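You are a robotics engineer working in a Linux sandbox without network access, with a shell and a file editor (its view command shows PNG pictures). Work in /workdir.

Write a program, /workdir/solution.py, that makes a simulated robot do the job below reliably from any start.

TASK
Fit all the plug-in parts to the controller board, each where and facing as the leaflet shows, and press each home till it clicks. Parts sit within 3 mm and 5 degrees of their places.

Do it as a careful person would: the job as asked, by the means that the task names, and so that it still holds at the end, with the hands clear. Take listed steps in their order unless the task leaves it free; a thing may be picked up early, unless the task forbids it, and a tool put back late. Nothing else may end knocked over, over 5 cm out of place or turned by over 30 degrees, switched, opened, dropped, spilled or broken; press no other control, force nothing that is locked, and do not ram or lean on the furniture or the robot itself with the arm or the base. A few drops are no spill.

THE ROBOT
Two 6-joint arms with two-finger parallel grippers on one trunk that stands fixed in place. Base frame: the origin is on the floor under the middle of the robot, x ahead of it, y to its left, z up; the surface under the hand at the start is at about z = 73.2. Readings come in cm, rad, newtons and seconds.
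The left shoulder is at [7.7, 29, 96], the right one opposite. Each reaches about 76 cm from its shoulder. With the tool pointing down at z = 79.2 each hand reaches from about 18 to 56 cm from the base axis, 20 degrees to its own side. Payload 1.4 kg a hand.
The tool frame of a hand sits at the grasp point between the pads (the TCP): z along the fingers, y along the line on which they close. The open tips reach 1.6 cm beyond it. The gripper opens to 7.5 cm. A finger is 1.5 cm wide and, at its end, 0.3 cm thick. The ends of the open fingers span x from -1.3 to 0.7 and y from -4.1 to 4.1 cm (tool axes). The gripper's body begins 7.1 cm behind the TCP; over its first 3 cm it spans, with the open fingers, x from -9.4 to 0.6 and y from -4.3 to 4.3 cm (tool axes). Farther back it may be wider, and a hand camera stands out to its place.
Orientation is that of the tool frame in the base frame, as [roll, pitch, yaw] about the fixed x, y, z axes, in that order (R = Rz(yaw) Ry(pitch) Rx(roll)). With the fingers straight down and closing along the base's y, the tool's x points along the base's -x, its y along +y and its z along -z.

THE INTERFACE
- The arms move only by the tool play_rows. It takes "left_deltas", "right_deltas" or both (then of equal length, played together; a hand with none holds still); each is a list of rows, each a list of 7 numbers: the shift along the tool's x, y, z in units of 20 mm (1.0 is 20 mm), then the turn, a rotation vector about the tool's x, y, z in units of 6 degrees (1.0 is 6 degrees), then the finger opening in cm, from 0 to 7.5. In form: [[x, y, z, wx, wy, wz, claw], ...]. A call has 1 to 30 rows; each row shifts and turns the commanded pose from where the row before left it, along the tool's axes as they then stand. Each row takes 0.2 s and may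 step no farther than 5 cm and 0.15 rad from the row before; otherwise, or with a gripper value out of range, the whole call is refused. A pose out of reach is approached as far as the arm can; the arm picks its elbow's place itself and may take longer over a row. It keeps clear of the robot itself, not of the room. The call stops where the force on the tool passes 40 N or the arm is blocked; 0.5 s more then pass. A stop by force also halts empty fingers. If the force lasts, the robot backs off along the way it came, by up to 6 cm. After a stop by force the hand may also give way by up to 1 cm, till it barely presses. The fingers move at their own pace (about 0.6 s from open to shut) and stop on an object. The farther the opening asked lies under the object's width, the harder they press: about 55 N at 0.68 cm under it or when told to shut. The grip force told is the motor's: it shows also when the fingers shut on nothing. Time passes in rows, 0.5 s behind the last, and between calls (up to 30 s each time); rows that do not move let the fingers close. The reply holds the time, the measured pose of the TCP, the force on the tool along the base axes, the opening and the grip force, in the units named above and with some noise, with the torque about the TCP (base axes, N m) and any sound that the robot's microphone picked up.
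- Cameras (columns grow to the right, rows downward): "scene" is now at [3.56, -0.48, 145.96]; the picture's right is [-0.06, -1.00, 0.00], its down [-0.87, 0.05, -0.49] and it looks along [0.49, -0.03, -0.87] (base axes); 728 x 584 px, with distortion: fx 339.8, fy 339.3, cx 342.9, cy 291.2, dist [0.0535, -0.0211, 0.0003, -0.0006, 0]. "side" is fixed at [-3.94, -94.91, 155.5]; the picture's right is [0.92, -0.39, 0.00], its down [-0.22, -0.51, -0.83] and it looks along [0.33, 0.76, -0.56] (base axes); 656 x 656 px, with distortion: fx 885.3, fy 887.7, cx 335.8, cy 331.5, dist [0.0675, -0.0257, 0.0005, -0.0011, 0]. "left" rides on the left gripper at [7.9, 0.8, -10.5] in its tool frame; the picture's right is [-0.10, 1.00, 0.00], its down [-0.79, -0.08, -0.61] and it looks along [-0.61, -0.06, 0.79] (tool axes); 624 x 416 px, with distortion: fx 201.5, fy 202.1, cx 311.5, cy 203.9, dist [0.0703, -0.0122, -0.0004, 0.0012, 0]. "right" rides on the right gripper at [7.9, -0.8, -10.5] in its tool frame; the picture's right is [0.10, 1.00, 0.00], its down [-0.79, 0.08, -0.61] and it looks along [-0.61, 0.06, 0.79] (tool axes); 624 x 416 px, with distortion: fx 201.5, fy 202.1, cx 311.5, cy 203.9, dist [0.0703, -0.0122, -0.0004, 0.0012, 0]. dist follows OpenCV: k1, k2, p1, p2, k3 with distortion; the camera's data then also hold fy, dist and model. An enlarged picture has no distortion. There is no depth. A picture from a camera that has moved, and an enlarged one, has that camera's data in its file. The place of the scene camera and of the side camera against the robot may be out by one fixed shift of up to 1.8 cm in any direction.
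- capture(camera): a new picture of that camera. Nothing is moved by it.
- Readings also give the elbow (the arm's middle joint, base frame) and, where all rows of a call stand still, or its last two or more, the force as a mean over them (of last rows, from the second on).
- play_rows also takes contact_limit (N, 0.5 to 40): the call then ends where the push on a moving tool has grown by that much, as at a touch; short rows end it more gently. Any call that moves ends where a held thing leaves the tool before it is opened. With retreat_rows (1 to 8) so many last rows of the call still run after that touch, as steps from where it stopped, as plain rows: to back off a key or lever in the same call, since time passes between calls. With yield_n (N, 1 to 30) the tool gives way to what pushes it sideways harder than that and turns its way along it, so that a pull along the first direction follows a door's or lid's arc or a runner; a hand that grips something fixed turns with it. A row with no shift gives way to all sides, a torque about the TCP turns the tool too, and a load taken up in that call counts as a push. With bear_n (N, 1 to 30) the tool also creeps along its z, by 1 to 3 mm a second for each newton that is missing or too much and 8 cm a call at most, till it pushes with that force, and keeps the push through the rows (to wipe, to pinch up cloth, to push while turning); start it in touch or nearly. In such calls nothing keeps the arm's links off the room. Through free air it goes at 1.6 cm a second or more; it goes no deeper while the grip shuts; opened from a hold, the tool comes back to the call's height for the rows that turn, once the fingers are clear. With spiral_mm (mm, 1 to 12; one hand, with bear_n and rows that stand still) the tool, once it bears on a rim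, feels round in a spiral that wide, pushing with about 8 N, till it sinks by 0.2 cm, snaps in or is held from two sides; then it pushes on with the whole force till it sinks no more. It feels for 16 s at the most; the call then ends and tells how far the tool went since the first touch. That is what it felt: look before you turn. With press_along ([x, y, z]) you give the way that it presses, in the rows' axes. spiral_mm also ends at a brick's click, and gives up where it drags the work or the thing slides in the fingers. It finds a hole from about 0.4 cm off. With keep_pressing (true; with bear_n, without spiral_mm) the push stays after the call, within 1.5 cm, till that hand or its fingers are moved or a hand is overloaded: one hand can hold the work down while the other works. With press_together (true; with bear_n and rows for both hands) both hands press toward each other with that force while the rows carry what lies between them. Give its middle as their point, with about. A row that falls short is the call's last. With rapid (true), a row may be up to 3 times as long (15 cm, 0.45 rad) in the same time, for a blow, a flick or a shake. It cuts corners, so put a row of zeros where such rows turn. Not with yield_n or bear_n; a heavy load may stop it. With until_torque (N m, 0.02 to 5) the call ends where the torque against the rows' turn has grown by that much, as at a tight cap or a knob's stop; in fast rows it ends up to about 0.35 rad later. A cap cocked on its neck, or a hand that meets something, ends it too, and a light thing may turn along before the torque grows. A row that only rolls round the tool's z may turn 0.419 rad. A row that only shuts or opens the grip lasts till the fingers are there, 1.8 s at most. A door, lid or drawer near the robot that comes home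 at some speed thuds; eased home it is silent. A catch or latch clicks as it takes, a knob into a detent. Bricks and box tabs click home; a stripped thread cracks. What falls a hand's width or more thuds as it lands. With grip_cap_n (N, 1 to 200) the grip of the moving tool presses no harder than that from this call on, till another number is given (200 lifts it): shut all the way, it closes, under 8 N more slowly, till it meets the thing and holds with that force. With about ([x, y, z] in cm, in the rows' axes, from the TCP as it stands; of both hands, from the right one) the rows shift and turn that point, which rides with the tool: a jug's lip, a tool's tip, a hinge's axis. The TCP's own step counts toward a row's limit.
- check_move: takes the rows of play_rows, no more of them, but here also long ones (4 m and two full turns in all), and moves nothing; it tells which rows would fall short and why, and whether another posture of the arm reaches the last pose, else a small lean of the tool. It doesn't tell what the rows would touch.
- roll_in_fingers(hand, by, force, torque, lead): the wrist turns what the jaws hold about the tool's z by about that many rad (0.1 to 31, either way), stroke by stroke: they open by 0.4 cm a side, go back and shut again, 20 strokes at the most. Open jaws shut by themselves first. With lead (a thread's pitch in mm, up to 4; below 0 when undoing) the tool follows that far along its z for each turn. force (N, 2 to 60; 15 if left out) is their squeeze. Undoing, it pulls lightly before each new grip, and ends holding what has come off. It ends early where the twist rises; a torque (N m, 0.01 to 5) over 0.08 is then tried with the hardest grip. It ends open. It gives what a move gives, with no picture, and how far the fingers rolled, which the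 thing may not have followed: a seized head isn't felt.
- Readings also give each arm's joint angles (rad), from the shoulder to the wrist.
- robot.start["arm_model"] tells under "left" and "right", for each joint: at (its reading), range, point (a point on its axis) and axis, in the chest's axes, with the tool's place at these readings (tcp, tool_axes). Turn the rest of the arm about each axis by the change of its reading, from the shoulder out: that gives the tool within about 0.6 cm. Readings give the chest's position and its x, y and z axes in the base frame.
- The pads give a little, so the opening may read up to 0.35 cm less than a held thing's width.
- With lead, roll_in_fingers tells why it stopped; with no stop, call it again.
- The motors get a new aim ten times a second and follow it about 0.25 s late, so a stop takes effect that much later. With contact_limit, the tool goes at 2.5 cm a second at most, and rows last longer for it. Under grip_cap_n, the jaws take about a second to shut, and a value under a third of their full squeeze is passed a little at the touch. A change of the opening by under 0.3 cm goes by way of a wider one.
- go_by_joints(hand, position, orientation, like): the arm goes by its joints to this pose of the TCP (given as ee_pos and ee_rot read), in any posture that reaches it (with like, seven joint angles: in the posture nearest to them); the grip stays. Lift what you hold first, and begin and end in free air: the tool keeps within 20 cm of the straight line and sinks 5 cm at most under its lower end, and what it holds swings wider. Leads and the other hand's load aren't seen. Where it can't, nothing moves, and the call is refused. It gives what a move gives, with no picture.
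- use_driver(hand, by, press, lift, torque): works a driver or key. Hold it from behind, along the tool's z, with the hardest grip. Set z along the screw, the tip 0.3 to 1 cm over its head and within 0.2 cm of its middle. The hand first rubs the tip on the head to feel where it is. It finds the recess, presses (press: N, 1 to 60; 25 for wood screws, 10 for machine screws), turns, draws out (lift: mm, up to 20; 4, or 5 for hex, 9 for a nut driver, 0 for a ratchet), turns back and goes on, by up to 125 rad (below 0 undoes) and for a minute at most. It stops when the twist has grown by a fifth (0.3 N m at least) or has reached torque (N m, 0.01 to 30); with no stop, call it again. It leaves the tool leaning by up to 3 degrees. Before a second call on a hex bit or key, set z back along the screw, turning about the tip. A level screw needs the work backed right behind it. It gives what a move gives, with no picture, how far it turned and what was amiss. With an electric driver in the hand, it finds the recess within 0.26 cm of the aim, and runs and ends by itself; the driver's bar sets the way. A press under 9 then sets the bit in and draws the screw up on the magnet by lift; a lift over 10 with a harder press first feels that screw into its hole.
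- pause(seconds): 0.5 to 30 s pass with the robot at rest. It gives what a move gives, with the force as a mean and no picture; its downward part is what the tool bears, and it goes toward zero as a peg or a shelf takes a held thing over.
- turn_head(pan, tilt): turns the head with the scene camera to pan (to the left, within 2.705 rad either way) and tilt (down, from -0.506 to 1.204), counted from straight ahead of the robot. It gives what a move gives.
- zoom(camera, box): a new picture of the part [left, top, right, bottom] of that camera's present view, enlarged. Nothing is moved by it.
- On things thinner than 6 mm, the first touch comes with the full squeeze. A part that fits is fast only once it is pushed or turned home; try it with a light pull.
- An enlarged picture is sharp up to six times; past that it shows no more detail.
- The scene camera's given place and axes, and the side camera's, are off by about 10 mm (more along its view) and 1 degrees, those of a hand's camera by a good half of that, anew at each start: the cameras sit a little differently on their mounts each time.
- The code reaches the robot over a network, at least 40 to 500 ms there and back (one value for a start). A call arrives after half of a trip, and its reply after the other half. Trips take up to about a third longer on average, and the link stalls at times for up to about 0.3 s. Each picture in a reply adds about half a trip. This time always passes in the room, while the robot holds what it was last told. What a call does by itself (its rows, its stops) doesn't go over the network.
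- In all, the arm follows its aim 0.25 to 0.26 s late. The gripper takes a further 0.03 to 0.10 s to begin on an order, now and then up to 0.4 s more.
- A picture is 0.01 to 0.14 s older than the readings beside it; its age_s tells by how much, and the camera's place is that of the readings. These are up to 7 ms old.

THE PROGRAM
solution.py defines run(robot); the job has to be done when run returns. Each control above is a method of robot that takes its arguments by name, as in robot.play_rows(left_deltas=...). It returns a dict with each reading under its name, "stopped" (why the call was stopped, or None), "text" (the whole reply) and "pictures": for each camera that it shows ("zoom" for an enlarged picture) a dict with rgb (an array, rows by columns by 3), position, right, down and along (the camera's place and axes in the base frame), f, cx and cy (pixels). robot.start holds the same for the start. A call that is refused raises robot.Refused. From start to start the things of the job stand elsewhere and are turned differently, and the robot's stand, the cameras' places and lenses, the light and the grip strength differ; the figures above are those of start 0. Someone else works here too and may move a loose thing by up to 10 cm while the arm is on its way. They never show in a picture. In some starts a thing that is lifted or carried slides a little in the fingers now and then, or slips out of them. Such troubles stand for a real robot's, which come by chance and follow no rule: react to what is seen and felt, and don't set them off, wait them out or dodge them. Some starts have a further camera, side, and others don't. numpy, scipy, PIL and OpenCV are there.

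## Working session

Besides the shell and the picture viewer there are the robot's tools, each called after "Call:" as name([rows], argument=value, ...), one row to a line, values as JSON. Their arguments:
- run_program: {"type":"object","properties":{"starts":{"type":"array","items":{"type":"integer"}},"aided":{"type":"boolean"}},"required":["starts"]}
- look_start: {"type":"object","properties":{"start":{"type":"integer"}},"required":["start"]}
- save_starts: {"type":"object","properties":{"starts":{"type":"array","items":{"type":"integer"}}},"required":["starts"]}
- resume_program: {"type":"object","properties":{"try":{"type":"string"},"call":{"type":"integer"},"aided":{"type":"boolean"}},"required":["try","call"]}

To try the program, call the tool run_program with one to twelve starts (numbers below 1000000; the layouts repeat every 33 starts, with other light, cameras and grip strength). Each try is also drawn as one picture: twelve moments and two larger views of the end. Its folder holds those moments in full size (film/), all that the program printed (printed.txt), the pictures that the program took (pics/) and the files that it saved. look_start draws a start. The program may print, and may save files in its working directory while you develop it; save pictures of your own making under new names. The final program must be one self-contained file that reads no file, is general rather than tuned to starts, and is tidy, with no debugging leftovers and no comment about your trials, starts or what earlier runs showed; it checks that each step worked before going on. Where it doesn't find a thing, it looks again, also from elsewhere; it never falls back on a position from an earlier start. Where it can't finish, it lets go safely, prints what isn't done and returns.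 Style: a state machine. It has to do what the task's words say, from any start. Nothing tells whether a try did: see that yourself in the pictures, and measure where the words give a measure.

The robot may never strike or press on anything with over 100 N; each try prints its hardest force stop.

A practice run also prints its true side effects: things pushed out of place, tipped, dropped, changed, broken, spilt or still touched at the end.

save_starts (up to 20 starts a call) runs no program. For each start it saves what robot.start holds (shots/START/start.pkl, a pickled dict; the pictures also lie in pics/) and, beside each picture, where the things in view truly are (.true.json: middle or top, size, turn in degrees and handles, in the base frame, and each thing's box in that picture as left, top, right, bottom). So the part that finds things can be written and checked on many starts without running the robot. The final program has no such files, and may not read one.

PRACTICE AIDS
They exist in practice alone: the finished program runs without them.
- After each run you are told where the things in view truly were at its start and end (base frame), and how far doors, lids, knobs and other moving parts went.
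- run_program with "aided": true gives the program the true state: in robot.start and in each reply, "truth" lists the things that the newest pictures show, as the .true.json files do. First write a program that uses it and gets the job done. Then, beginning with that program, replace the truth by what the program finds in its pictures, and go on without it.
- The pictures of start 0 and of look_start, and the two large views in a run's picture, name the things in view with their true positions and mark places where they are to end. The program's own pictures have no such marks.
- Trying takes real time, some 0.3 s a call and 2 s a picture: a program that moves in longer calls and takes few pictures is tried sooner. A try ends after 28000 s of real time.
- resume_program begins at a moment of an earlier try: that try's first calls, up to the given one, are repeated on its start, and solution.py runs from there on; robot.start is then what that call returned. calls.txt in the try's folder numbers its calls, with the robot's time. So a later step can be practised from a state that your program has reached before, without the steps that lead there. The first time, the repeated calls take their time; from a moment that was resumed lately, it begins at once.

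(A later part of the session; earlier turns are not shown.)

```bash
cd /workdir && sed -n 283,328p src/job.py; cat src/finder.py
```

```text
        part.T = shifted(part.T, unit(way) * max((apply(arm.tool, point) - start) @ unit(way) - 0.5, 0))
        arm.push(arm.joints, apply(arm.tool, point), 0 * UP, 1)
        arm.reach(shifted(arm.tool, 3 * UP - unit(way)), pace=0.6, rest=0)
        self.tries[self.step] += 1
        return self.choose

    def straddle(self):
        """Bring the open fingers round the part."""
        arm, grasp, relief = self.plan.arm, self.plan.grasp, self.planner.relief
        planned, tool = self.part.T @ grasp.G[0], self.seen @ grasp.G[0]
        if len(self.part.failed_grasps) < 4 and not arm.allows([arm.solve(back(tool, 2)), arm.solve(shifted(tool, -0.3 * UP))]):
            raise Trouble("the %s is out of reach this way" % self.part.kind.name)
        claw = opening_for(relief, self.part.model, self.part.T, grasp.G[0], grasp.width[0])
        depth = TIP - apply(inv(grasp.G[0]), grasp.contact[0])[2]
        shallow = clearance(relief, planned[None], claw, TIP_POINTS, 0.0)[0] < 0.16 and depth < 0.3
        if shallow:
            claw = min(claw, grasp.width[0] + 1.3)
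        self.come_down(back(tool, 2 * depth + 0.6), 0.12 if claw < grasp.width[0] + 1.1 else 0.25, claw)
        if shallow:
            return self.nestle
        arm.reach(tool, 0.15, pace=0.5)
        if (inv(arm.tool) @ tool)[2, 3] > depth + 0.25:
            raise Trouble("the fingers don't get round the " + self.part.kind.name)
        return self.grasp

    def come_down(self, tool, within, claw):
        """Reach a pose beside the part; from straight above where the fingers could land on something close by."""
        on_map = self.part.T @ inv(self.seen) @ tool
        rise = 0.4 - clearance(self.planner.relief, on_map[None], claw, TIP_POINTS, 1.3)[0]
        if rise > 0.5:
            self.plan.arm.reach(shifted(tool, min(rise, 2.5) * UP), 0.12, claw=claw)
        self.plan.arm.reach(tool, within, claw=claw, pace=0.6 if rise > 0.5 else 1.0)

    def nestle(self):
        """Set the fingertips down beside a thin part, and shift them till the picture shows them at the right place."""
        def lowest(tool):
            return placed_points(tool[None], arm.claw, TIP_POINTS)[2].min()

        part, arm, grasp, tips = self.part, self.plan.arm, self.plan.grasp, pose(None, (0, 0, TIP))
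        centre, planned = part.model.centre, part.T @ grasp.G[0]
        floor = max(lowest(planned) - max(clearance(self.planner.relief, planned[None], arm.claw, TIP_POINTS, 0.0)[0], 0), self.bench.table)
        for attempt, tolerance in enumerate((0.3, 0.3, 0.4) if self.plan.action in ("put", "drop") else (0.14, 0.14, 0.2, 0.3, 0.4)):
            if attempt:
                self.come_down(shifted(self.seen @ grasp.G[0], 0.6 * UP), 0.3, arm.claw)
            land(arm, tips, self.seen @ grasp.G[0] @ tips, 1.0)
            drift = (apply(self.seen, centre) - part.middle) * (1, 1, 0)
from scene import *

# ---------------------------------------------------------------- finding a part in a picture

ANY_SHADE, UPPER_SHADE, SIDE_SHADE = np.array([(0.3, 1.2), (1.9, 1.0), (0.7, 0.55)], np.float32)
SUNK = 1.1
BLACK, WHITE = MATERIAL_INDEX["black"], MATERIAL_INDEX["white"]


def likeness(misfit):
    return 1 / (1 + (misfit / 1.1) ** 3)


def render(model, T, C, rays):
    """The depth along each ray and the look of what it meets: twice the material, plus one on an upper face."""
    depth, hit, face = model.cast(C, rays)
    upper = T[2, face // 2] * (2 * (face % 2) - 1) > 0.6
    return depth, np.where(hit >= 0, 2 * model.material[hit] + upper, -1)


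class Evidence:
    """For a grid over part of a picture: how much better each material explains it than what is known to be there."""

    def __init__(self, picture, camera, low, high, step, known, distance):
        self.picture, self.camera, self.step = picture, camera, step
        self.uv = grid(low, high, step)
        self.rays = picture.rays(self.uv)
        self.rgb = sum(picture.sample(self.uv + 0.25 * step * np.array(d)) for d in ((1, 1), (1, -1), (-1, 1), (-1, -1))) / 4
        self.depth, look = np.full(self.uv.shape[:2], np.inf), np.full(self.uv.shape[:2], -1)
        self.blind = ~picture.inside(self.uv) | (self.rgb.max(2) < 1)
        for thing in known:
            C = inv(camera) @ thing.T
            near = within(picture, thing.model, C, self.uv)
            if near.any():
                depth, looks = render(thing.model, thing.T, C, self.rays[near])
                look[near] = np.where(depth < self.depth[near], looks, look[near])
                self.depth[near] = np.minimum(depth, self.depth[near])
                self.blind[near] |= np.isfinite(depth) & thing.rough
        for blocker, C in picture.blockers:
            self.blind |= np.isfinite(blocker.depths(C, self.rays.reshape(-1, 3))).reshape(self.blind.shape)
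        around = self.surroundings(picture.f / distance)
        self.bounce = 0.65 + 0.35 * around[0] / (around[0] @ GREY + 1)[..., None]
        self.usual = np.max([likeness(1.7 * tint_misfit(self.rgb, colour, ANY_SHADE, 0.2)) for colour in around], axis=0)
        self.usual = np.maximum(self.usual, self.stripes(distance))
        self.usual[cv2.erode((look >= 0).astype(np.uint8), np.ones((3, 3))) > 0] = 0
        for k in np.unique(look[look >= 0]):
            near = cv2.dilate((look == k).astype(np.uint8), np.ones((3, 3))) > 0
            shade = SHADES[k // 2] * (1 if k % 2 else SIDE_SHADE)
            misfit = tint_misfit(self.rgb[near], COLOURS[k // 2], shade, 0.25)
            self.usual[near] = np.maximum(self.usual[near], likeness(misfit * (1.5 if k % 2 else 0.9)))
        self.foam, self.gains = look == 2 * MATERIAL_INDEX["pink"] + 1, {}

    def surroundings(self, pixels_per_cm):
        """The prevailing colours at three places around each point."""
        picture = self.picture
        if picture.backdrop is None:
            shrink = int(pixels_per_cm / 3) + 1
            small = np.minimum(picture.image[shrink // 2::shrink, shrink // 2::shrink], 255).astype(np.uint8)
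            padded = cv2.copyMakeBorder(small, *[20] * 4, cv2.BORDER_REFLECT)
            picture.backdrop = cv2.medianBlur(padded, 27)[20:-20, 20:-20].astype(np.float32), shrink
        small, shrink = picture.backdrop
        return [cv2.remap(small, (self.uv / shrink + side).astype(np.float32), None, cv2.INTER_LINEAR,
                          borderMode=cv2.BORDER_REPLICATE) for side in ((0, 3), (6, -4), (-6, -4))]

    def stripes(self, distance):
        """How well each point is explained as part of a long seam or edge of the table."""
        V = inv(self.camera)
        P = self.rays * np.minimum((TABLE_GUESS - self.camera[2, 3]) / np.minimum(self.rays @ self.camera[2, :3], -1e-3),
                                   3 * distance)[..., None]
        best = 0
        for axis in V[:3, :2].T:
            ends = [self.picture.sample(self.picture.project(P + d * axis)) for d in (-9.0, 9.0)]
            best = np.maximum(best, np.minimum(*(likeness(1.7 * tint_misfit(self.rgb, c, ANY_SHADE, 0.2)) for c in ends)))
        return best

    def gain(self, material, upper):
        if (material, upper) not in self.gains:
            colour = COLOURS[material] if upper else COLOURS[material] * self.bounce
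            like = likeness(tint_misfit(self.rgb, colour, SHADES[material] * (UPPER_SHADE if upper else SIDE_SHADE)))
            if upper and GLOSSY[material]:
                like = np.maximum(like, (1 - self.usual) * likeness(colour_misfit(self.rgb, material)))
            self.gains[material, upper] = np.where(self.blind, 0, like - np.maximum(self.usual, 0.3)).astype(np.float32)
        return self.gains[material, upper]

    def surplus(self, material):
        return np.maximum(np.maximum(self.gain(material, 0), self.gain(material, 1)), 0)


def spots(evidence, kind, shares, distance, allowed, count):
    """The pixels around which patches of a part's size and of these colours are left unexplained."""
    sigma = 0.4 * kind.model.radius * evidence.picture.f / distance / evidence.step
    amount = 1.0
    for material, share in shares.items():
        surplus = evidence.surplus(material) * allowed
        patches = cv2.GaussianBlur(surplus, (0, 0), sigma) - cv2.GaussianBlur(surplus, (0, 0), 2.5 * sigma)
        amount = amount * (np.maximum(patches, 0) + 0.005) ** (share ** 0.5 / sum(s ** 0.5 for s in shares.values()))
    found, least = [], max(0.1 * amount.max(), 0.012)
    while len(found) < count and amount.max() > least:
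        v, u = np.unravel_index(amount.argmax(), amount.shape)
        found.append(evidence.uv[v, u])
        cv2.circle(amount, (int(u), int(v)), int(2.4 * sigma), 0, -1)
    return found


class Sighting:
    """A part's pose in the base frame, with how well its areas and its edges agree with the picture."""

    def __init__(self, T, areas, edges):
        self.T, self.edges, self.score = T, edges, areas + edges


class Search:
    """The search for one kind of part around a pixel, in every way that it can lie."""

    def __init__(self, kind, picture, camera, pixel, bench, known):
        self.kind, self.model, self.picture, self.camera, self.known = kind, kind.model, picture, camera, known
        self.ray = camera[:3, :3] @ picture.rays(pixel)
        distance = (bench.table + 1.5 - camera[2, 3]) / self.ray[2]
        self.cell = self.model.radius ** 0.7 / 17
        self.play = int(0.45 * self.model.radius / self.cell)
        step = self.cell * picture.f / distance
        half = (1.45 * self.model.radius / self.cell + self.play + 4) * step
        self.seen = Evidence(picture, camera, pixel - half, pixel + half, step, known, distance)
        self.gains = np.zeros((2 * len(MATERIALS) + 1,) + self.seen.depth.shape, np.float32)
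        for m in np.unique(self.model.material):
            self.gains[2 * m:2 * m + 2] = self.seen.gain(m, 0), self.seen.gain(m, 1)
        self.gains[-1] = -0.5 * self.seen.surplus(kind.colour)
        if kind.colour == BLACK:
            level, visible = self.seen.rgb.mean(2), ~self.seen.blind
            for upper, dark in enumerate((45, 85)):
                light = np.clip(level / dark - 1, 0, 0.5) * visible
                self.gains[2 * BLACK + upper] = np.clip(self.gains[2 * BLACK + upper], -0.15, 0.15) - cv2.erode(light, np.ones((5, 5)))
                self.gains[2 * WHITE + upper] = np.maximum(self.gains[2 * WHITE + upper], 1.5 * light - 0.5 * visible)
            self.gains[-1] = -0.25 * self.seen.surplus(BLACK) - 0.5 * self.seen.surplus(WHITE)
        a, b, c = self.model.high - self.model.low
        self.area = (a * b + b * c + a * c) / 3
        self.floors = self.find_floors(bench)

    def on_ray(self, z, ray=None):
        ray = self.ray if ray is None else ray
        return self.camera[:3, 3] + ray * (z - self.camera[2, 3]) / ray[2]

    def find_floors(self, bench):
        """The heights of the surfaces that the part may lie on here."""
        around = grid((-0.8, -0.8), (0.9, 0.9), 0.2).reshape(-1, 2)
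        floors = []
        for z in bench.table + np.array([0.0, 0.8, Bench.FOAM_HEIGHT, BOARD_HEIGHT, BOARD_HEIGHT + 0.9]):
            heights = np.concatenate([bench.relief.at(self.on_ray(z + h)[:2] + around) for h in (0.3, 1.2)])
            if np.mean(np.abs(heights - z) < 0.25) > 0.08:
                floors.append(z)
        return [(z, z > bench.table + 1.2) for z in floors or [bench.table]]

    def rate(self, T, play):
        """How well the areas agree at the best small shift of the pose T, and the pose so shifted."""
        seen, C = self.seen, inv(self.camera) @ T
        corners = (self.picture.project(apply(C, self.model.outline)) - seen.uv[0, 0]) / seen.step
        limits = np.array(seen.depth.shape[::-1]) - play
        (u0, v0), (u1, v1) = (np.clip(c, play, limits).astype(int) for c in (corners.min(0) - 2, corners.max(0) + 4))
        if min(u1 - u0, v1 - v0) < 3:
            return -1.0, T
        depth, look = (a.reshape(v1 - v0, -1) for a in render(self.model, T, C, seen.rays[v0:v1, u0:u1].reshape(-1, 3)))
        v, u = np.nonzero(cv2.dilate((look >= 0).astype(np.uint8), np.ones((5, 5))))
        look, depth = look[v, u], np.where(look >= 0, depth, 0)[v, u]
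        shifts = grid((-play, -play), (play + 1, play + 1), 2 if play > 3 else 1).reshape(-1, 2)
        v, u = v + v0 + shifts[:, 1:], u + u0 + shifts[:, :1]
        scores = (self.gains[look, v, u] * (depth < seen.depth[v, u] + 0.05)).sum(1) * self.cell ** 2 / self.area
        middle = apply(C, self.model.centre)
        ray = self.picture.rays(self.picture.project(middle) + seen.step * shifts[scores.argmax()])
        middle = apply(T, self.model.centre)
        return scores.max(), shifted(T, self.on_ray(middle[2], self.camera[:3, :3] @ ray) - middle)

    def lying(self, R, floor, ray=None):
        """The pose with the turn R, its middle on the ray and its lowest point on the floor."""
        z = floor - ((self.model.corners - self.model.centre) @ R[2]).min()
        return pose(R, self.on_ray(z, ray) - R @ self.model.centre)

    def climb(self, score, T, floor):
        for step in (0.2, 0.2, 0.2, 0.1, 0.1):
            ray = apply(T, self.model.centre) - self.camera[:3, 3]
            tries = [self.rate(self.lying(rot(s * step * axis) @ T[:3, :3], floor, ray), 2) for axis in np.eye(3) for s in (-1, 1)]
            score, T = max(tries + [(score + 0.01, T)], key=lambda t: t[0])
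        return T

    def polish(self, T, firm):
        """Fit the edges from the pose T on; firm keeps its tilt."""
        picture, V = self.picture, inv(self.camera)
        blockers, picture.blockers = picture.blockers, picture.blockers + [
            (thing.model, V @ thing.T) for thing in self.known
            if np.linalg.norm(thing.middle - T[:3, 3]) < thing.model.radius + self.model.radius + 2]
        tilt, first = 0.03 if firm else 0.2, max(2.5, 1.8 * self.seen.step)
        got = fit(self.model, [(picture, self.camera)], T, (first, 0.7 * first, 2.5, 2, 2),
                  (T, information((tilt, tilt, 0.5), (2, 2, 0.15 if firm else 0.4))), max(2.5, self.seen.step))
        picture.blockers = blockers
        return Sighting(got.T, self.rate(got.T, 0)[0], got.support * min(1.0, got.count / 40))

    def best(self, keep=5):
        """The best sightings, the best one first."""
        tries = []
        for k, rest in enumerate(self.kind.rests):
            floors = [z for z, _ in self.floors] + [z - SUNK for z, soft in self.floors if soft and k == 0]
            for floor in floors:
                for yaw in np.arange(0, math.pi * (1 if self.kind.reversible and abs(rest[2, 2]) > 0.9 else 2), math.pi / 9):
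                    tries.append((*self.rate(self.lying(rz(yaw) @ rest, floor), self.play), floor))
        tries.sort(key=lambda t: -t[0])
        chosen = []
        for _, T, floor in tries:
            if len(chosen) < keep and all(angle_between(T, c[1]) > 0.6 or abs(floor - c[2]) > 0.5 for c in chosen):
                chosen.append((*self.rate(T, 2), floor))
        found = [self.polish(T, True) for _, T, _ in chosen]
        if max(s.edges for s in found) < 0.7:
            for sighting in (self.polish(self.climb(*c), False) for c in chosen):
                sighting.score -= 0.06
                found.append(sighting)
        return sorted(found, key=lambda s: -s.score)


class Sweep:
    """The search for several parts all over a picture."""

    SURE, DOUBTFUL = 1.08, 0.6

    def __init__(self, picture, camera, bench, known, distance):
        self.picture, self.camera, self.bench, self.distance = picture, camera, bench, distance
        self.known, self.tried = bench.things + known, []
        step = max(2, round(0.15 * picture.f / distance))
        self.seen = Evidence(picture, camera, np.zeros(2), picture.size, step, self.known, distance)
        rays = self.seen.rays @ camera[:3, :3].T
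        P = camera[:3, 3] + rays * (bench.table - camera[2, 3]) / np.minimum(rays[..., 2:], -1e-3)
        x, y, _ = np.moveaxis(apply(inv(bench.board.T), P), 2, 0)
        self.allowed = (np.abs(x) < 52) & (y > -23) & (P[..., 0] < 78)

    def claim(self, thing):
        self.known.append(thing)
        C = inv(self.camera) @ thing.T
        near = within(self.picture, thing.model, C, self.seen.uv)
        self.allowed[near] &= ~np.isfinite(thing.model.depths(C, self.seen.rays[near]))

    def confirm(self, part):
        """Whether a part is still seen in its pose."""
        V, distance = inv(self.camera), np.linalg.norm(part.middle - self.camera[:3, 3])
        search = Search(part.kind, self.picture, self.camera, self.picture.project(apply(V, part.middle)), self.bench, self.known)
        start = self.camera @ best_shift(part.model, self.picture, V @ part.T, 0.6 * self.picture.f / distance, 3.0)
        sighting = search.polish(start, True)
        if sighting.score < 0.95 or angle_between(sighting.T, part.T) > 0.2:
            return False
        self.claim(part)
        return True

    def pixels(self, kind, thorough):
        """Where to search for a kind of part; for a drab one in the foams first."""
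        plain = [{m: 1.0} for m in kind.shares if m != BLACK]
        tries = [(shares, self.allowed, 4) for shares in plain] if thorough else [(kind.shares, self.allowed, 3)]
        if kind.drab and not thorough:
            tries.insert(0, (plain[0], self.allowed & self.seen.foam, 1))
        for shares, allowed, count in tries:
            for pixel in spots(self.seen, kind, shares, self.distance, allowed, count):
                if not any(k is kind and np.linalg.norm(p - pixel) < 4 * self.seen.step for k, p in self.tried):
                    self.tried.append((kind, pixel))
                    yield pixel

    def sightings(self, part, thorough):
        for pixel in self.pixels(part.kind, thorough):
            sighting = Search(part.kind, self.picture, self.camera, pixel, self.bench, self.known).best(4)[0]
            middle = apply(sighting.T, part.model.centre)
            if sighting.T[2, 2] > 0.95:
                sighting.score += 0.2 if self.bench.in_foam(middle) else 0.06
            if len(part.missed_from(middle)) < part.patience:
                yield sighting

    def find(self, parts):
        """Set the poses of the parts that are seen; gives those that are not."""
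        missing, doubtful = sorted(parts, key=lambda part: (part.kind.drab, -part.model.radius)), []
        for thorough in (False, True):
            for part in list(missing):
                for sighting in self.sightings(part, thorough):
                    if sighting.score > self.SURE + 0.2 * part.kind.drab:
                        part.T, part.score = sighting.T, sighting.score
                        self.claim(part)
                        missing.remove(part)
                        break
                    doubtful.append((sighting, part.kind))
        for sighting, kind in sorted(doubtful, key=lambda d: -d[0].score):
            part, middle = next((p for p in missing if p.kind is kind), None), apply(sighting.T, kind.model.centre)
            taken = any(np.linalg.norm(thing.middle - middle) < 1.5 for thing in self.known if isinstance(thing, Part))
            if part is not None and sighting.score > self.DOUBTFUL and not taken:
                part.T, part.score = sighting.T, sighting.score
                self.claim(part)
                missing.remove(part)
        return missing
```

```bash
cd /workdir && cat src/vision.py; cat loc.py
```

```text
from geom import *

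# ---------------------------------------------------------------- box models and their fit to pictures

# Material: colour (RGB) of an upper face in ordinary light, darkest and brightest share of it that is to be expected.
MATERIALS = {
    "blue": ((32, 66, 142), 0.3, 1.6), "purple": ((82, 44, 130), 0.3, 1.6),
    "red": ((190, 50, 46), 0.28, 1.4), "yellow": ((214, 175, 45), 0.3, 1.35),
    "orange": ((222, 123, 50), 0.3, 1.35), "green": ((60, 148, 80), 0.26, 1.5),
    "grey": ((146, 149, 159), 0.3, 1.4), "white": ((205, 205, 206), 0.3, 1.4),
    "black": ((44, 44, 48), 0.2, 1.9), "gold": ((105, 90, 48), 0.25, 2.0),
    "silver": ((160, 160, 164), 0.3, 1.7), "pcb": ((42, 110, 65), 0.35, 1.6),
    "steel": ((84, 92, 103), 0.35, 1.6), "pink": ((189, 137, 151), 0.35, 1.3),
}
MATERIAL_INDEX = {name: i for i, name in enumerate(MATERIALS)}
COLOURS = np.array([m[0] for m in MATERIALS.values()], np.float32)
SHADES = np.array([m[1:] for m in MATERIALS.values()], np.float32)
GLOSSY = np.ptp(COLOURS, axis=1) > 75
GREY = np.full(3, 1 / 3, np.float32)
CORNERS = np.array([(i, j, k) for i in (0, 1) for j in (0, 1) for k in (0, 1)], float)


def tint_misfit(rgb, colour, shade, sheen=0.38, glare=False):
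    """How far colours are from what a colour can look like in shade, with some sheen or in a lamp's glare; 1 is doubtful."""
    level, own_level = rgb @ GREY, colour @ GREY + 1e-3
    tint, own_tint = rgb - level[..., None], colour - own_level[..., None]
    plain = level / own_level + 0.02
    lit = np.where(glare, np.minimum(plain, 1), plain)
    by_tint = dot(tint, own_tint) / (dot(own_tint, own_tint) + 1e-3)
    rest = tint - np.clip(by_tint, (1 - sheen) * lit, 1.2 * plain)[..., None] * own_tint
    off_level = np.log(lit / np.clip(lit, shade[..., 0], shade[..., 1])) / 0.25 + np.minimum(plain - lit, 0.5)
    return np.sqrt(dot(rest, rest) / (0.13 * level + 5.0) ** 2 + off_level ** 2)


def colour_misfit(rgb, material):
    return tint_misfit(rgb, COLOURS[material], SHADES[material], glare=GLOSSY[material])


class Picture:
    """An undistorted picture with its camera's told pose T."""

    def __init__(self, rgb, f, cx, cy, T):
        self.rgb, self.f, self.c, self.T = rgb, f, np.array([cx, cy], float), T
        self.size = np.array(rgb.shape[1::-1])
        self.blockers = []
        self.balance(1.0)

    def balance(self, gains):
        self.image = cv2.GaussianBlur(self.rgb * np.float32(gains), (0, 0), 0.7)
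        self.backdrop = None

    @classmethod
    def of(cls, p):
        axes = Rotation.from_matrix(np.column_stack([p["right"], p["down"], p["along"]])).as_matrix()
        return cls(np.ascontiguousarray(p["rgb"]), p["f"], p["cx"], p["cy"], pose(axes, p["position"]))

    def project(self, P):
        return self.c + self.f * P[..., :2] / np.maximum(P[..., 2:], 0.5)

    def rays(self, uv):
        return np.concatenate([(uv - self.c) / self.f, np.ones(uv.shape[:-1] + (1,))], -1)

    def inside(self, uv, margin=0.0):
        return np.all((uv >= margin) & (uv <= self.size - 1 - margin), axis=-1)

    def sample(self, uv):
        flat = uv.reshape(len(uv), -1, 2).astype(np.float32)
        got = cv2.remap(self.image, flat, None, cv2.INTER_LINEAR, borderMode=cv2.BORDER_REPLICATE)
        return got.reshape(uv.shape[:-1] + (3,))

    def hidden(self, P):
        """Which points (camera frame) lie behind one of the blockers."""
        out = np.zeros(len(P), bool)
        for blocker, C in self.blockers:
            out |= blocker.depths(C, P / P[:, 2:]) < P[:, 2] - 0.06
        return out


class Model:
    """A rigid thing of boxes: (x0, x1, y0, y1, z0, z1, material[, weight of its edges])."""

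    def __init__(self, boxes):
        self.boxes = boxes
        spans = np.array([b[:6] for b in boxes], float).reshape(-1, 3, 2)
        self.lo, self.hi = spans.min(2), spans.max(2)
        self.material = np.array([MATERIAL_INDEX[b[6]] for b in boxes])
        self.weight = np.array([b[7] if len(b) > 7 else 1.0 for b in boxes])
        self.low, self.high = self.lo.min(0), self.hi.max(0)
        self.centre = (self.low + self.high) / 2
        self.radius = np.linalg.norm(self.high - self.low) / 2
        self.corners = (self.lo[:, None] + CORNERS * (self.hi - self.lo)[:, None]).reshape(-1, 3)
        self.outline = self.low + CORNERS * (self.high - self.low)
        self.sampled = {}

    def cast(self, C, rays):
        """Depth, box and face (0..5) that each camera ray meets first; C is the model's pose in the camera."""
        if len(rays) > 8000:
            return tuple(map(np.concatenate, zip(self.cast(C, rays[:8000]), self.cast(C, rays[8000:]))))
        origin = inv(C)[:3, 3].astype(np.float32)
        d = (rays @ C[:3, :3]).astype(np.float32)
        step = 1 / np.where(np.abs(d) < 1e-7, np.float32(1e-7), d)
        lo, hi = self.lo.astype(np.float32) - origin, self.hi.astype(np.float32) - origin
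        near, far, entries = None, None, []
        for k in range(3):
            a, b = step[:, k, None] * lo[:, k], step[:, k, None] * hi[:, k]
            entries.append(np.minimum(a, b))
            near = entries[k] if k == 0 else np.maximum(near, entries[k])
            far = np.maximum(a, b) if k == 0 else np.minimum(far, np.maximum(a, b))
        near = np.where((near < far) & (near > 0), near, np.inf)
        box = near.argmin(1)
        rows = np.arange(len(d))
        depth = near[rows, box]
        axis = np.argmax([e[rows, box] for e in entries], axis=0)
        return depth, np.where(np.isfinite(depth), box, -1), 2 * axis + (d[rows, axis] < 0)

    def depths(self, C, rays):
        return self.cast(C, rays)[0]

    def edge_points(self, spacing):
        """Points along all box edges: box, place in the box (0..1 each way) and the edge's axis."""
        key = round(2 * math.log2(spacing))
        if key not in self.sampled:
            box, place, axis = [], [], []
            for i in np.flatnonzero(self.weight > 0):
                for a in range(3):
                    n = int((self.hi[i, a] - self.lo[i, a]) / 2 ** (key / 2) + 0.3)
                    if n:
                        p = np.repeat(CORNERS[CORNERS[:, a] == 0], n, axis=0)
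                        p[:, a] = np.tile((np.arange(n) + 0.75) / (n + 0.5), 4)
                        box.append(np.full(4 * n, i))
                        place.append(p)
                        axis.append(np.full(4 * n, a))
            self.sampled[key] = tuple(np.concatenate(x) for x in (box, place, axis))
        return self.sampled[key]

    def points(self, box, place):
        return self.lo[box] + place * (self.hi[box] - self.lo[box])


class Edges:
    """The points of a model's edges that a picture should show, with the materials on their two sides."""

    def __init__(self, model, picture, C, pixels=5.0):
        distance = max(apply(C, model.centre)[2], 5.0)
        box, place, axis = model.edge_points(pixels * distance / picture.f)
        P = model.points(box, place)
        eye = inv(C)[:3, 3]
        facing = np.where(place == 0, eye < P, np.where(place == 1, eye > P, False)).any(1)
        Q = apply(C, P)
        keep = facing & (Q[:, 2] > 3) & picture.inside(picture.project(Q), 4)
        keep[keep] = ~picture.hidden(Q[keep])
        box, axis, P, Q = box[keep], axis[keep], P[keep], Q[keep]
        uv = picture.project(Q)
        normal = edge_normals(picture, C, Q, axis)
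        (da, ba, fa), (db, bb, fb) = (model.cast(C, picture.rays(uv + s * normal * 0.0015 * picture.f / distance))
                                      for s in (-1, 1))
        ma, mb = np.where(ba >= 0, model.material[ba], -1), np.where(bb >= 0, model.material[bb], -1)
        seen = np.abs(np.minimum(da, db) - Q[:, 2]) < 0.025
        seen &= (ma != mb) | (fa != fb)
        seen &= np.abs((C[:3, :3].T[axis] * Q).sum(1)) < 0.97 * np.linalg.norm(Q, axis=1)
        self.axis, self.P = axis[seen], P[seen]
        self.sides = np.column_stack([ma, mb])[seen]
        self.weight = model.weight[box[seen]] * np.where(ma == mb, 0.5, 1.0)[seen]

    def search(self, picture, C, reach):
        """Where each point's edge lies in the picture: pixels, normals and how clear the find is (0..1)."""
        Q = apply(C, self.P)
        uv, normal = picture.project(Q), edge_normals(picture, C, Q, self.axis)
        n = int(math.ceil(reach)) + 1
        steps = np.arange(-n - 2, n + 3, dtype=np.float32)
        line = uv[:, None] + steps[:, None] * normal[:, None]
        along = 1.2 * normal[:, None, ::-1] * (1, -1)
        rgb = (picture.sample(line) + picture.sample(line + along) + picture.sample(line - along)) / 3
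        slope = np.linalg.norm(rgb[:, 3:-1] - rgb[:, 1:-3], axis=2)
        score = slope / (slope + 0.1 * rgb[:, 2:-2].mean(2) + 8.0)
        for side, colours in enumerate((rgb[:, :-4], rgb[:, 4:])):
            material = self.sides[:, side, None]
            fits = 1 / (1 + (colour_misfit(colours, np.maximum(material, 0)) / 1.5) ** 2)
            score *= np.where(material >= 0, 0.1 + 0.9 * fits, 0.8)
        expected = COLOURS[self.sides[:, 1]] - COLOURS[self.sides[:, 0]]
        known = (self.sides >= 0).all(1) & (self.sides[:, 0] != self.sides[:, 1])
        against = np.einsum("ksc,kc->ks", rgb[:, 3:-1] - rgb[:, 1:-3], expected) < 0
        score = np.where(known[:, None] & against, 0.4 * score, score)[:, 1:-1]
        peak = (slope[:, 1:-1] >= slope[:, :-2]) & (slope[:, 1:-1] > slope[:, 2:])
        offsets = steps[3:-3]
        best = np.argmax(score * peak * np.exp(-0.7 * (offsets / reach) ** 2), axis=1)
        rows = np.arange(len(uv))
        a, b, c = (slope[rows, best + k] for k in range(3))
        shift = offsets[best] + np.clip(0.5 * (a - c) / np.minimum(a - 2 * b + c, -1e-6), -0.5, 0.5)
        return uv + shift[:, None] * normal, normal, (score * peak)[rows, best]


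def edge_normals(picture, C, Q, axis):
    t = picture.project(Q + 0.01 * C[:3, :3].T[axis]) - picture.project(Q)
    t /= np.linalg.norm(t, axis=1, keepdims=True) + 1e-12
    return t[:, ::-1] * (1, -1)


def edge_system(picture, Q, found, normal, pivot):
    """Pixel misses along the normals, and their change with a turn about the pivot and a shift (camera axes)."""
    miss = ((found - picture.project(Q)) * normal).sum(1)
    g = np.column_stack([normal, -(normal * Q[:, :2]).sum(1) / Q[:, 2]]) * (picture.f / Q[:, 2:])
    return miss, np.hstack([np.cross(Q - pivot, g), g])


class Fit:
    """A fitted pose T, its information matrix (turn about the model's centre, shift) and the share of edges met."""

    def __init__(self, T, information, support, count):
        self.T, self.information, self.support, self.count = T, information, support, count


def fit(model, views, T, reaches=(8, 5, 3, 2, 2), prior=None, pixels=5.0):
    """Fit the pose T of a model to views: (picture, its camera's pose). prior is (pose, information matrix)."""
    views = [(picture, inv(camera)) for picture, camera in views]
    H, support, count, edges, placed = np.zeros((6, 6)), 0.0, 0, None, None
    for reach in reaches:
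        if placed is None or angle_between(placed, T) > 0.04 or np.linalg.norm(placed[:3, 3] - T[:3, 3]) > 0.25:
            edges, placed = [Edges(model, picture, V @ T, pixels) for picture, V in views], T
        used = [(picture, V, e, e.search(picture, V @ T, reach)) for (picture, V), e in zip(views, edges) if len(e.P)]
        count = sum(len(e.P) for e in edges)
        if count < 8:
            return Fit(T, np.zeros((6, 6)), 0.0, count)
        for scale in (reach * 0.6, reach * 0.35, reach * 0.25):
            centre = apply(T, model.centre)
            H, b, met, total = np.zeros((6, 6)), np.zeros(6), 0.0, 0.0
            for picture, V, e, (found, normal, clear) in used:
                miss, J = edge_system(picture, apply(V @ T, e.P), found, normal, apply(V, centre))
                J = np.hstack([J[:, :3] @ V[:3, :3], J[:, 3:] @ V[:3, :3]])
                w = e.weight * clear / (1 + (miss / max(scale, 0.6)) ** 2) ** 2
                H += J.T @ (J * w[:, None]) * 0.5
                b += J.T @ (miss * w) * 0.5
                met += np.sum(e.weight * np.minimum(clear / 0.3, 1) / (1 + (miss / 1.2) ** 4))
                total += e.weight.sum()
            support = met / total
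            A = H + np.diag([3.0, 3.0, 3.0, 1.0, 1.0, 1.0])
            if prior is not None:
                A = A + prior[1]
                b = b + prior[1] @ pose_error(prior[0], T, model.centre)
            step = np.linalg.solve(A, b)
            T = shifted(turned(T, step[:3], centre), step[3:])
    return Fit(T, H, support, count)


def pose_error(goal, T, point):
    """The turn about a point of T's own and the shift of that point that take T to the goal."""
    return np.concatenate([rotvec(goal[:3, :3] @ T[:3, :3].T), apply(goal, point) - apply(T, point)])


def information(turn, shift):
    return np.diag(1 / np.concatenate([np.broadcast_to(turn, 3), np.broadcast_to(shift, 3)]) ** 2)


def best_shift(model, picture, C, radius, pixels=5.0):
    """C turned about the camera so that the model's edges meet the picture's best, within radius pixels."""
    e = Edges(model, picture, C, pixels)
    if len(e.P) < 8:
        return C
    Q = apply(C, e.P)
    uv, normal = picture.project(Q), edge_normals(picture, C, Q, e.axis)
    shrink = 2 if radius > 12 else 1
    lo = np.maximum(uv.min(0) - radius - 6, 0).astype(int)
    hi = np.minimum(uv.max(0) + radius + 7, picture.size).astype(int)
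    image = cv2.GaussianBlur(picture.image[lo[1]:hi[1], lo[0]:hi[0]], (0, 0), 0.5 * shrink)[::shrink, ::shrink]
    gx, gy = (cv2.Sobel(image, cv2.CV_32F, 1 - k, k) / 4 for k in (0, 1))
    floor = 0.12 * image.mean(2) + 10
    r = int(radius / shrink)
    pad = r + 3
    maps = []
    for k in range(8):
        g = np.linalg.norm(gx * math.cos(k * math.pi / 8) + gy * math.sin(k * math.pi / 8), axis=2)
        full = np.sqrt((gx ** 2 + gy ** 2).sum(2)) + 1e-3
        maps.append(np.pad(cv2.blur(g / (g + floor) * (g / full) ** 3, (2, 2)), pad))
    likely = {m: np.pad(0.15 + 0.85 / (1 + (colour_misfit(image, m) / 1.5) ** 2), pad)
              for m in np.unique(e.sides[e.sides >= 0])}
    total = np.zeros((2 * r + 1, 2 * r + 1), np.float32)
    direction = np.round(np.arctan2(normal[:, 1], normal[:, 0]) / (math.pi / 8)).astype(int) % 8

    def window(a, p):
        x, y = np.round((p - lo) / shrink).astype(int) + 3
        return a[y:y + 2 * r + 1, x:x + 2 * r + 1]

    for i in np.linspace(0, len(uv) - 1, min(len(uv), 700)).astype(int):
        s = e.weight[i] * window(maps[direction[i]], uv[i])
        for side, sign in enumerate((-1, 1)):
            if e.sides[i, side] >= 0:
                s = s * window(likely[e.sides[i, side]], uv[i] + 2.5 * sign * normal[i])
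        total += s
    y, x = np.unravel_index(np.argmax(total), total.shape)
    middle = uv.mean(0)
    a, b = (unit(picture.rays(p)) for p in (middle, middle + shrink * np.array([x - r, y - r])))
    return turned(C, np.cross(a, b), np.zeros(3))


def find_near(model, picture, C, radius, turns=(0.0,), prior=None, pixels=5.0):
    """The best fit around a roughly known pose C in the camera, tried at several turns about the line of sight."""
    best = None
    for angle in turns:
        centre = apply(C, model.centre)
        start = best_shift(model, picture, turned(C, angle * unit(centre), centre), radius, pixels)
        first = min(12.0, max(3.0, 0.06 * model.radius * picture.f / centre[2]))
        got = fit(model, [(picture, np.eye(4))], start, (first, 0.7 * first, 0.5 * first, 2.5, 2, 2),
                  None if prior is None else (start, prior), pixels)
        if best is None or got.support > best.support:
            best = got
    return best
"""loc.py run n...: replays locate on logged pictures"""
import sys;sys.path.insert(0,'/workdir/src')
from devlib import *
import finder,moves
from job import *
np.set_printoptions(precision=2)
def picture_of(run,n):
    F=sorted((f for f in glob.glob(run+'/pics/*.png') if not os.path.basename(f).startswith('000')),key=lambda f:int(os.path.basename(f).split('_')[0]))
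    ns=[int(c[0]) for c in (l.split()[:4] for l in open(run+'/calls.txt')) if len(c)>1 and any(w.startswith(('zoom','capture')) for w in c[1:])]
    return load(F[ns.index(n)])
class FakeArm:
    def __init__(s,run,e): s.e=e;s.run=run;s.width=e['width']
    def camera(s): return s.e['camera']
    def camera_on_tool(s): return s.e['mount']
    @property
    def tool(s): return s.e['camera']@inv(s.e['mount'])
    def look(s,*a):
        p=picture_of(s.run,s.e['n']);p.balance(s.e['gains']);h=gripper_hulls(inv(s.e['mount']),s.width);p.blockers=h[:1]+h[3:];s.p=p;return p
def opened(r):
    run=glob.glob('/workdir/runs/%s*'%r)[0];L=pickle.load(open(run+'/log.pkl','rb'));return run,L,{e['n']:e for e in L['log']}
def others_of(e):
    out=[]
    for k,T in e['others']: q=Part(KINDS[k]);q.T=T;out.append(q)
    return out
if __name__=='__main__':
    run,L,log=opened(sys.argv[1]);ims=[]
    pol=Search.polish
    def polish(s,T,firm):
        r=pol(s,T,firm);e=pose_error(r.T,part.T,part.model.centre)
        if not firm: print('   a %.2f e %.2f s %.2f'%(r.score-r.edges,r.edges,r.score),np.degrees(e[:3]).round(),e[3:])
        return r
    Search.polish=polish
    for n in map(int,sys.argv[2:]):
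        e=log[n];part=Part(KINDS[e['kind']]);part.T=e['T'];arm=FakeArm(run,e)
        T=locate(arm,part,L['bench'],others_of(e));print(n,e['kind'],'%.2f'%part.score,None if T is None else pose_error(T,part.T,part.model.centre))
        ims.append(overlay([(part.model,inv(e['camera'])@(part.T if T is None else T))],arm.p,size=330,pad=40))
    montage(ims,4,labels=sys.argv[2:])
```

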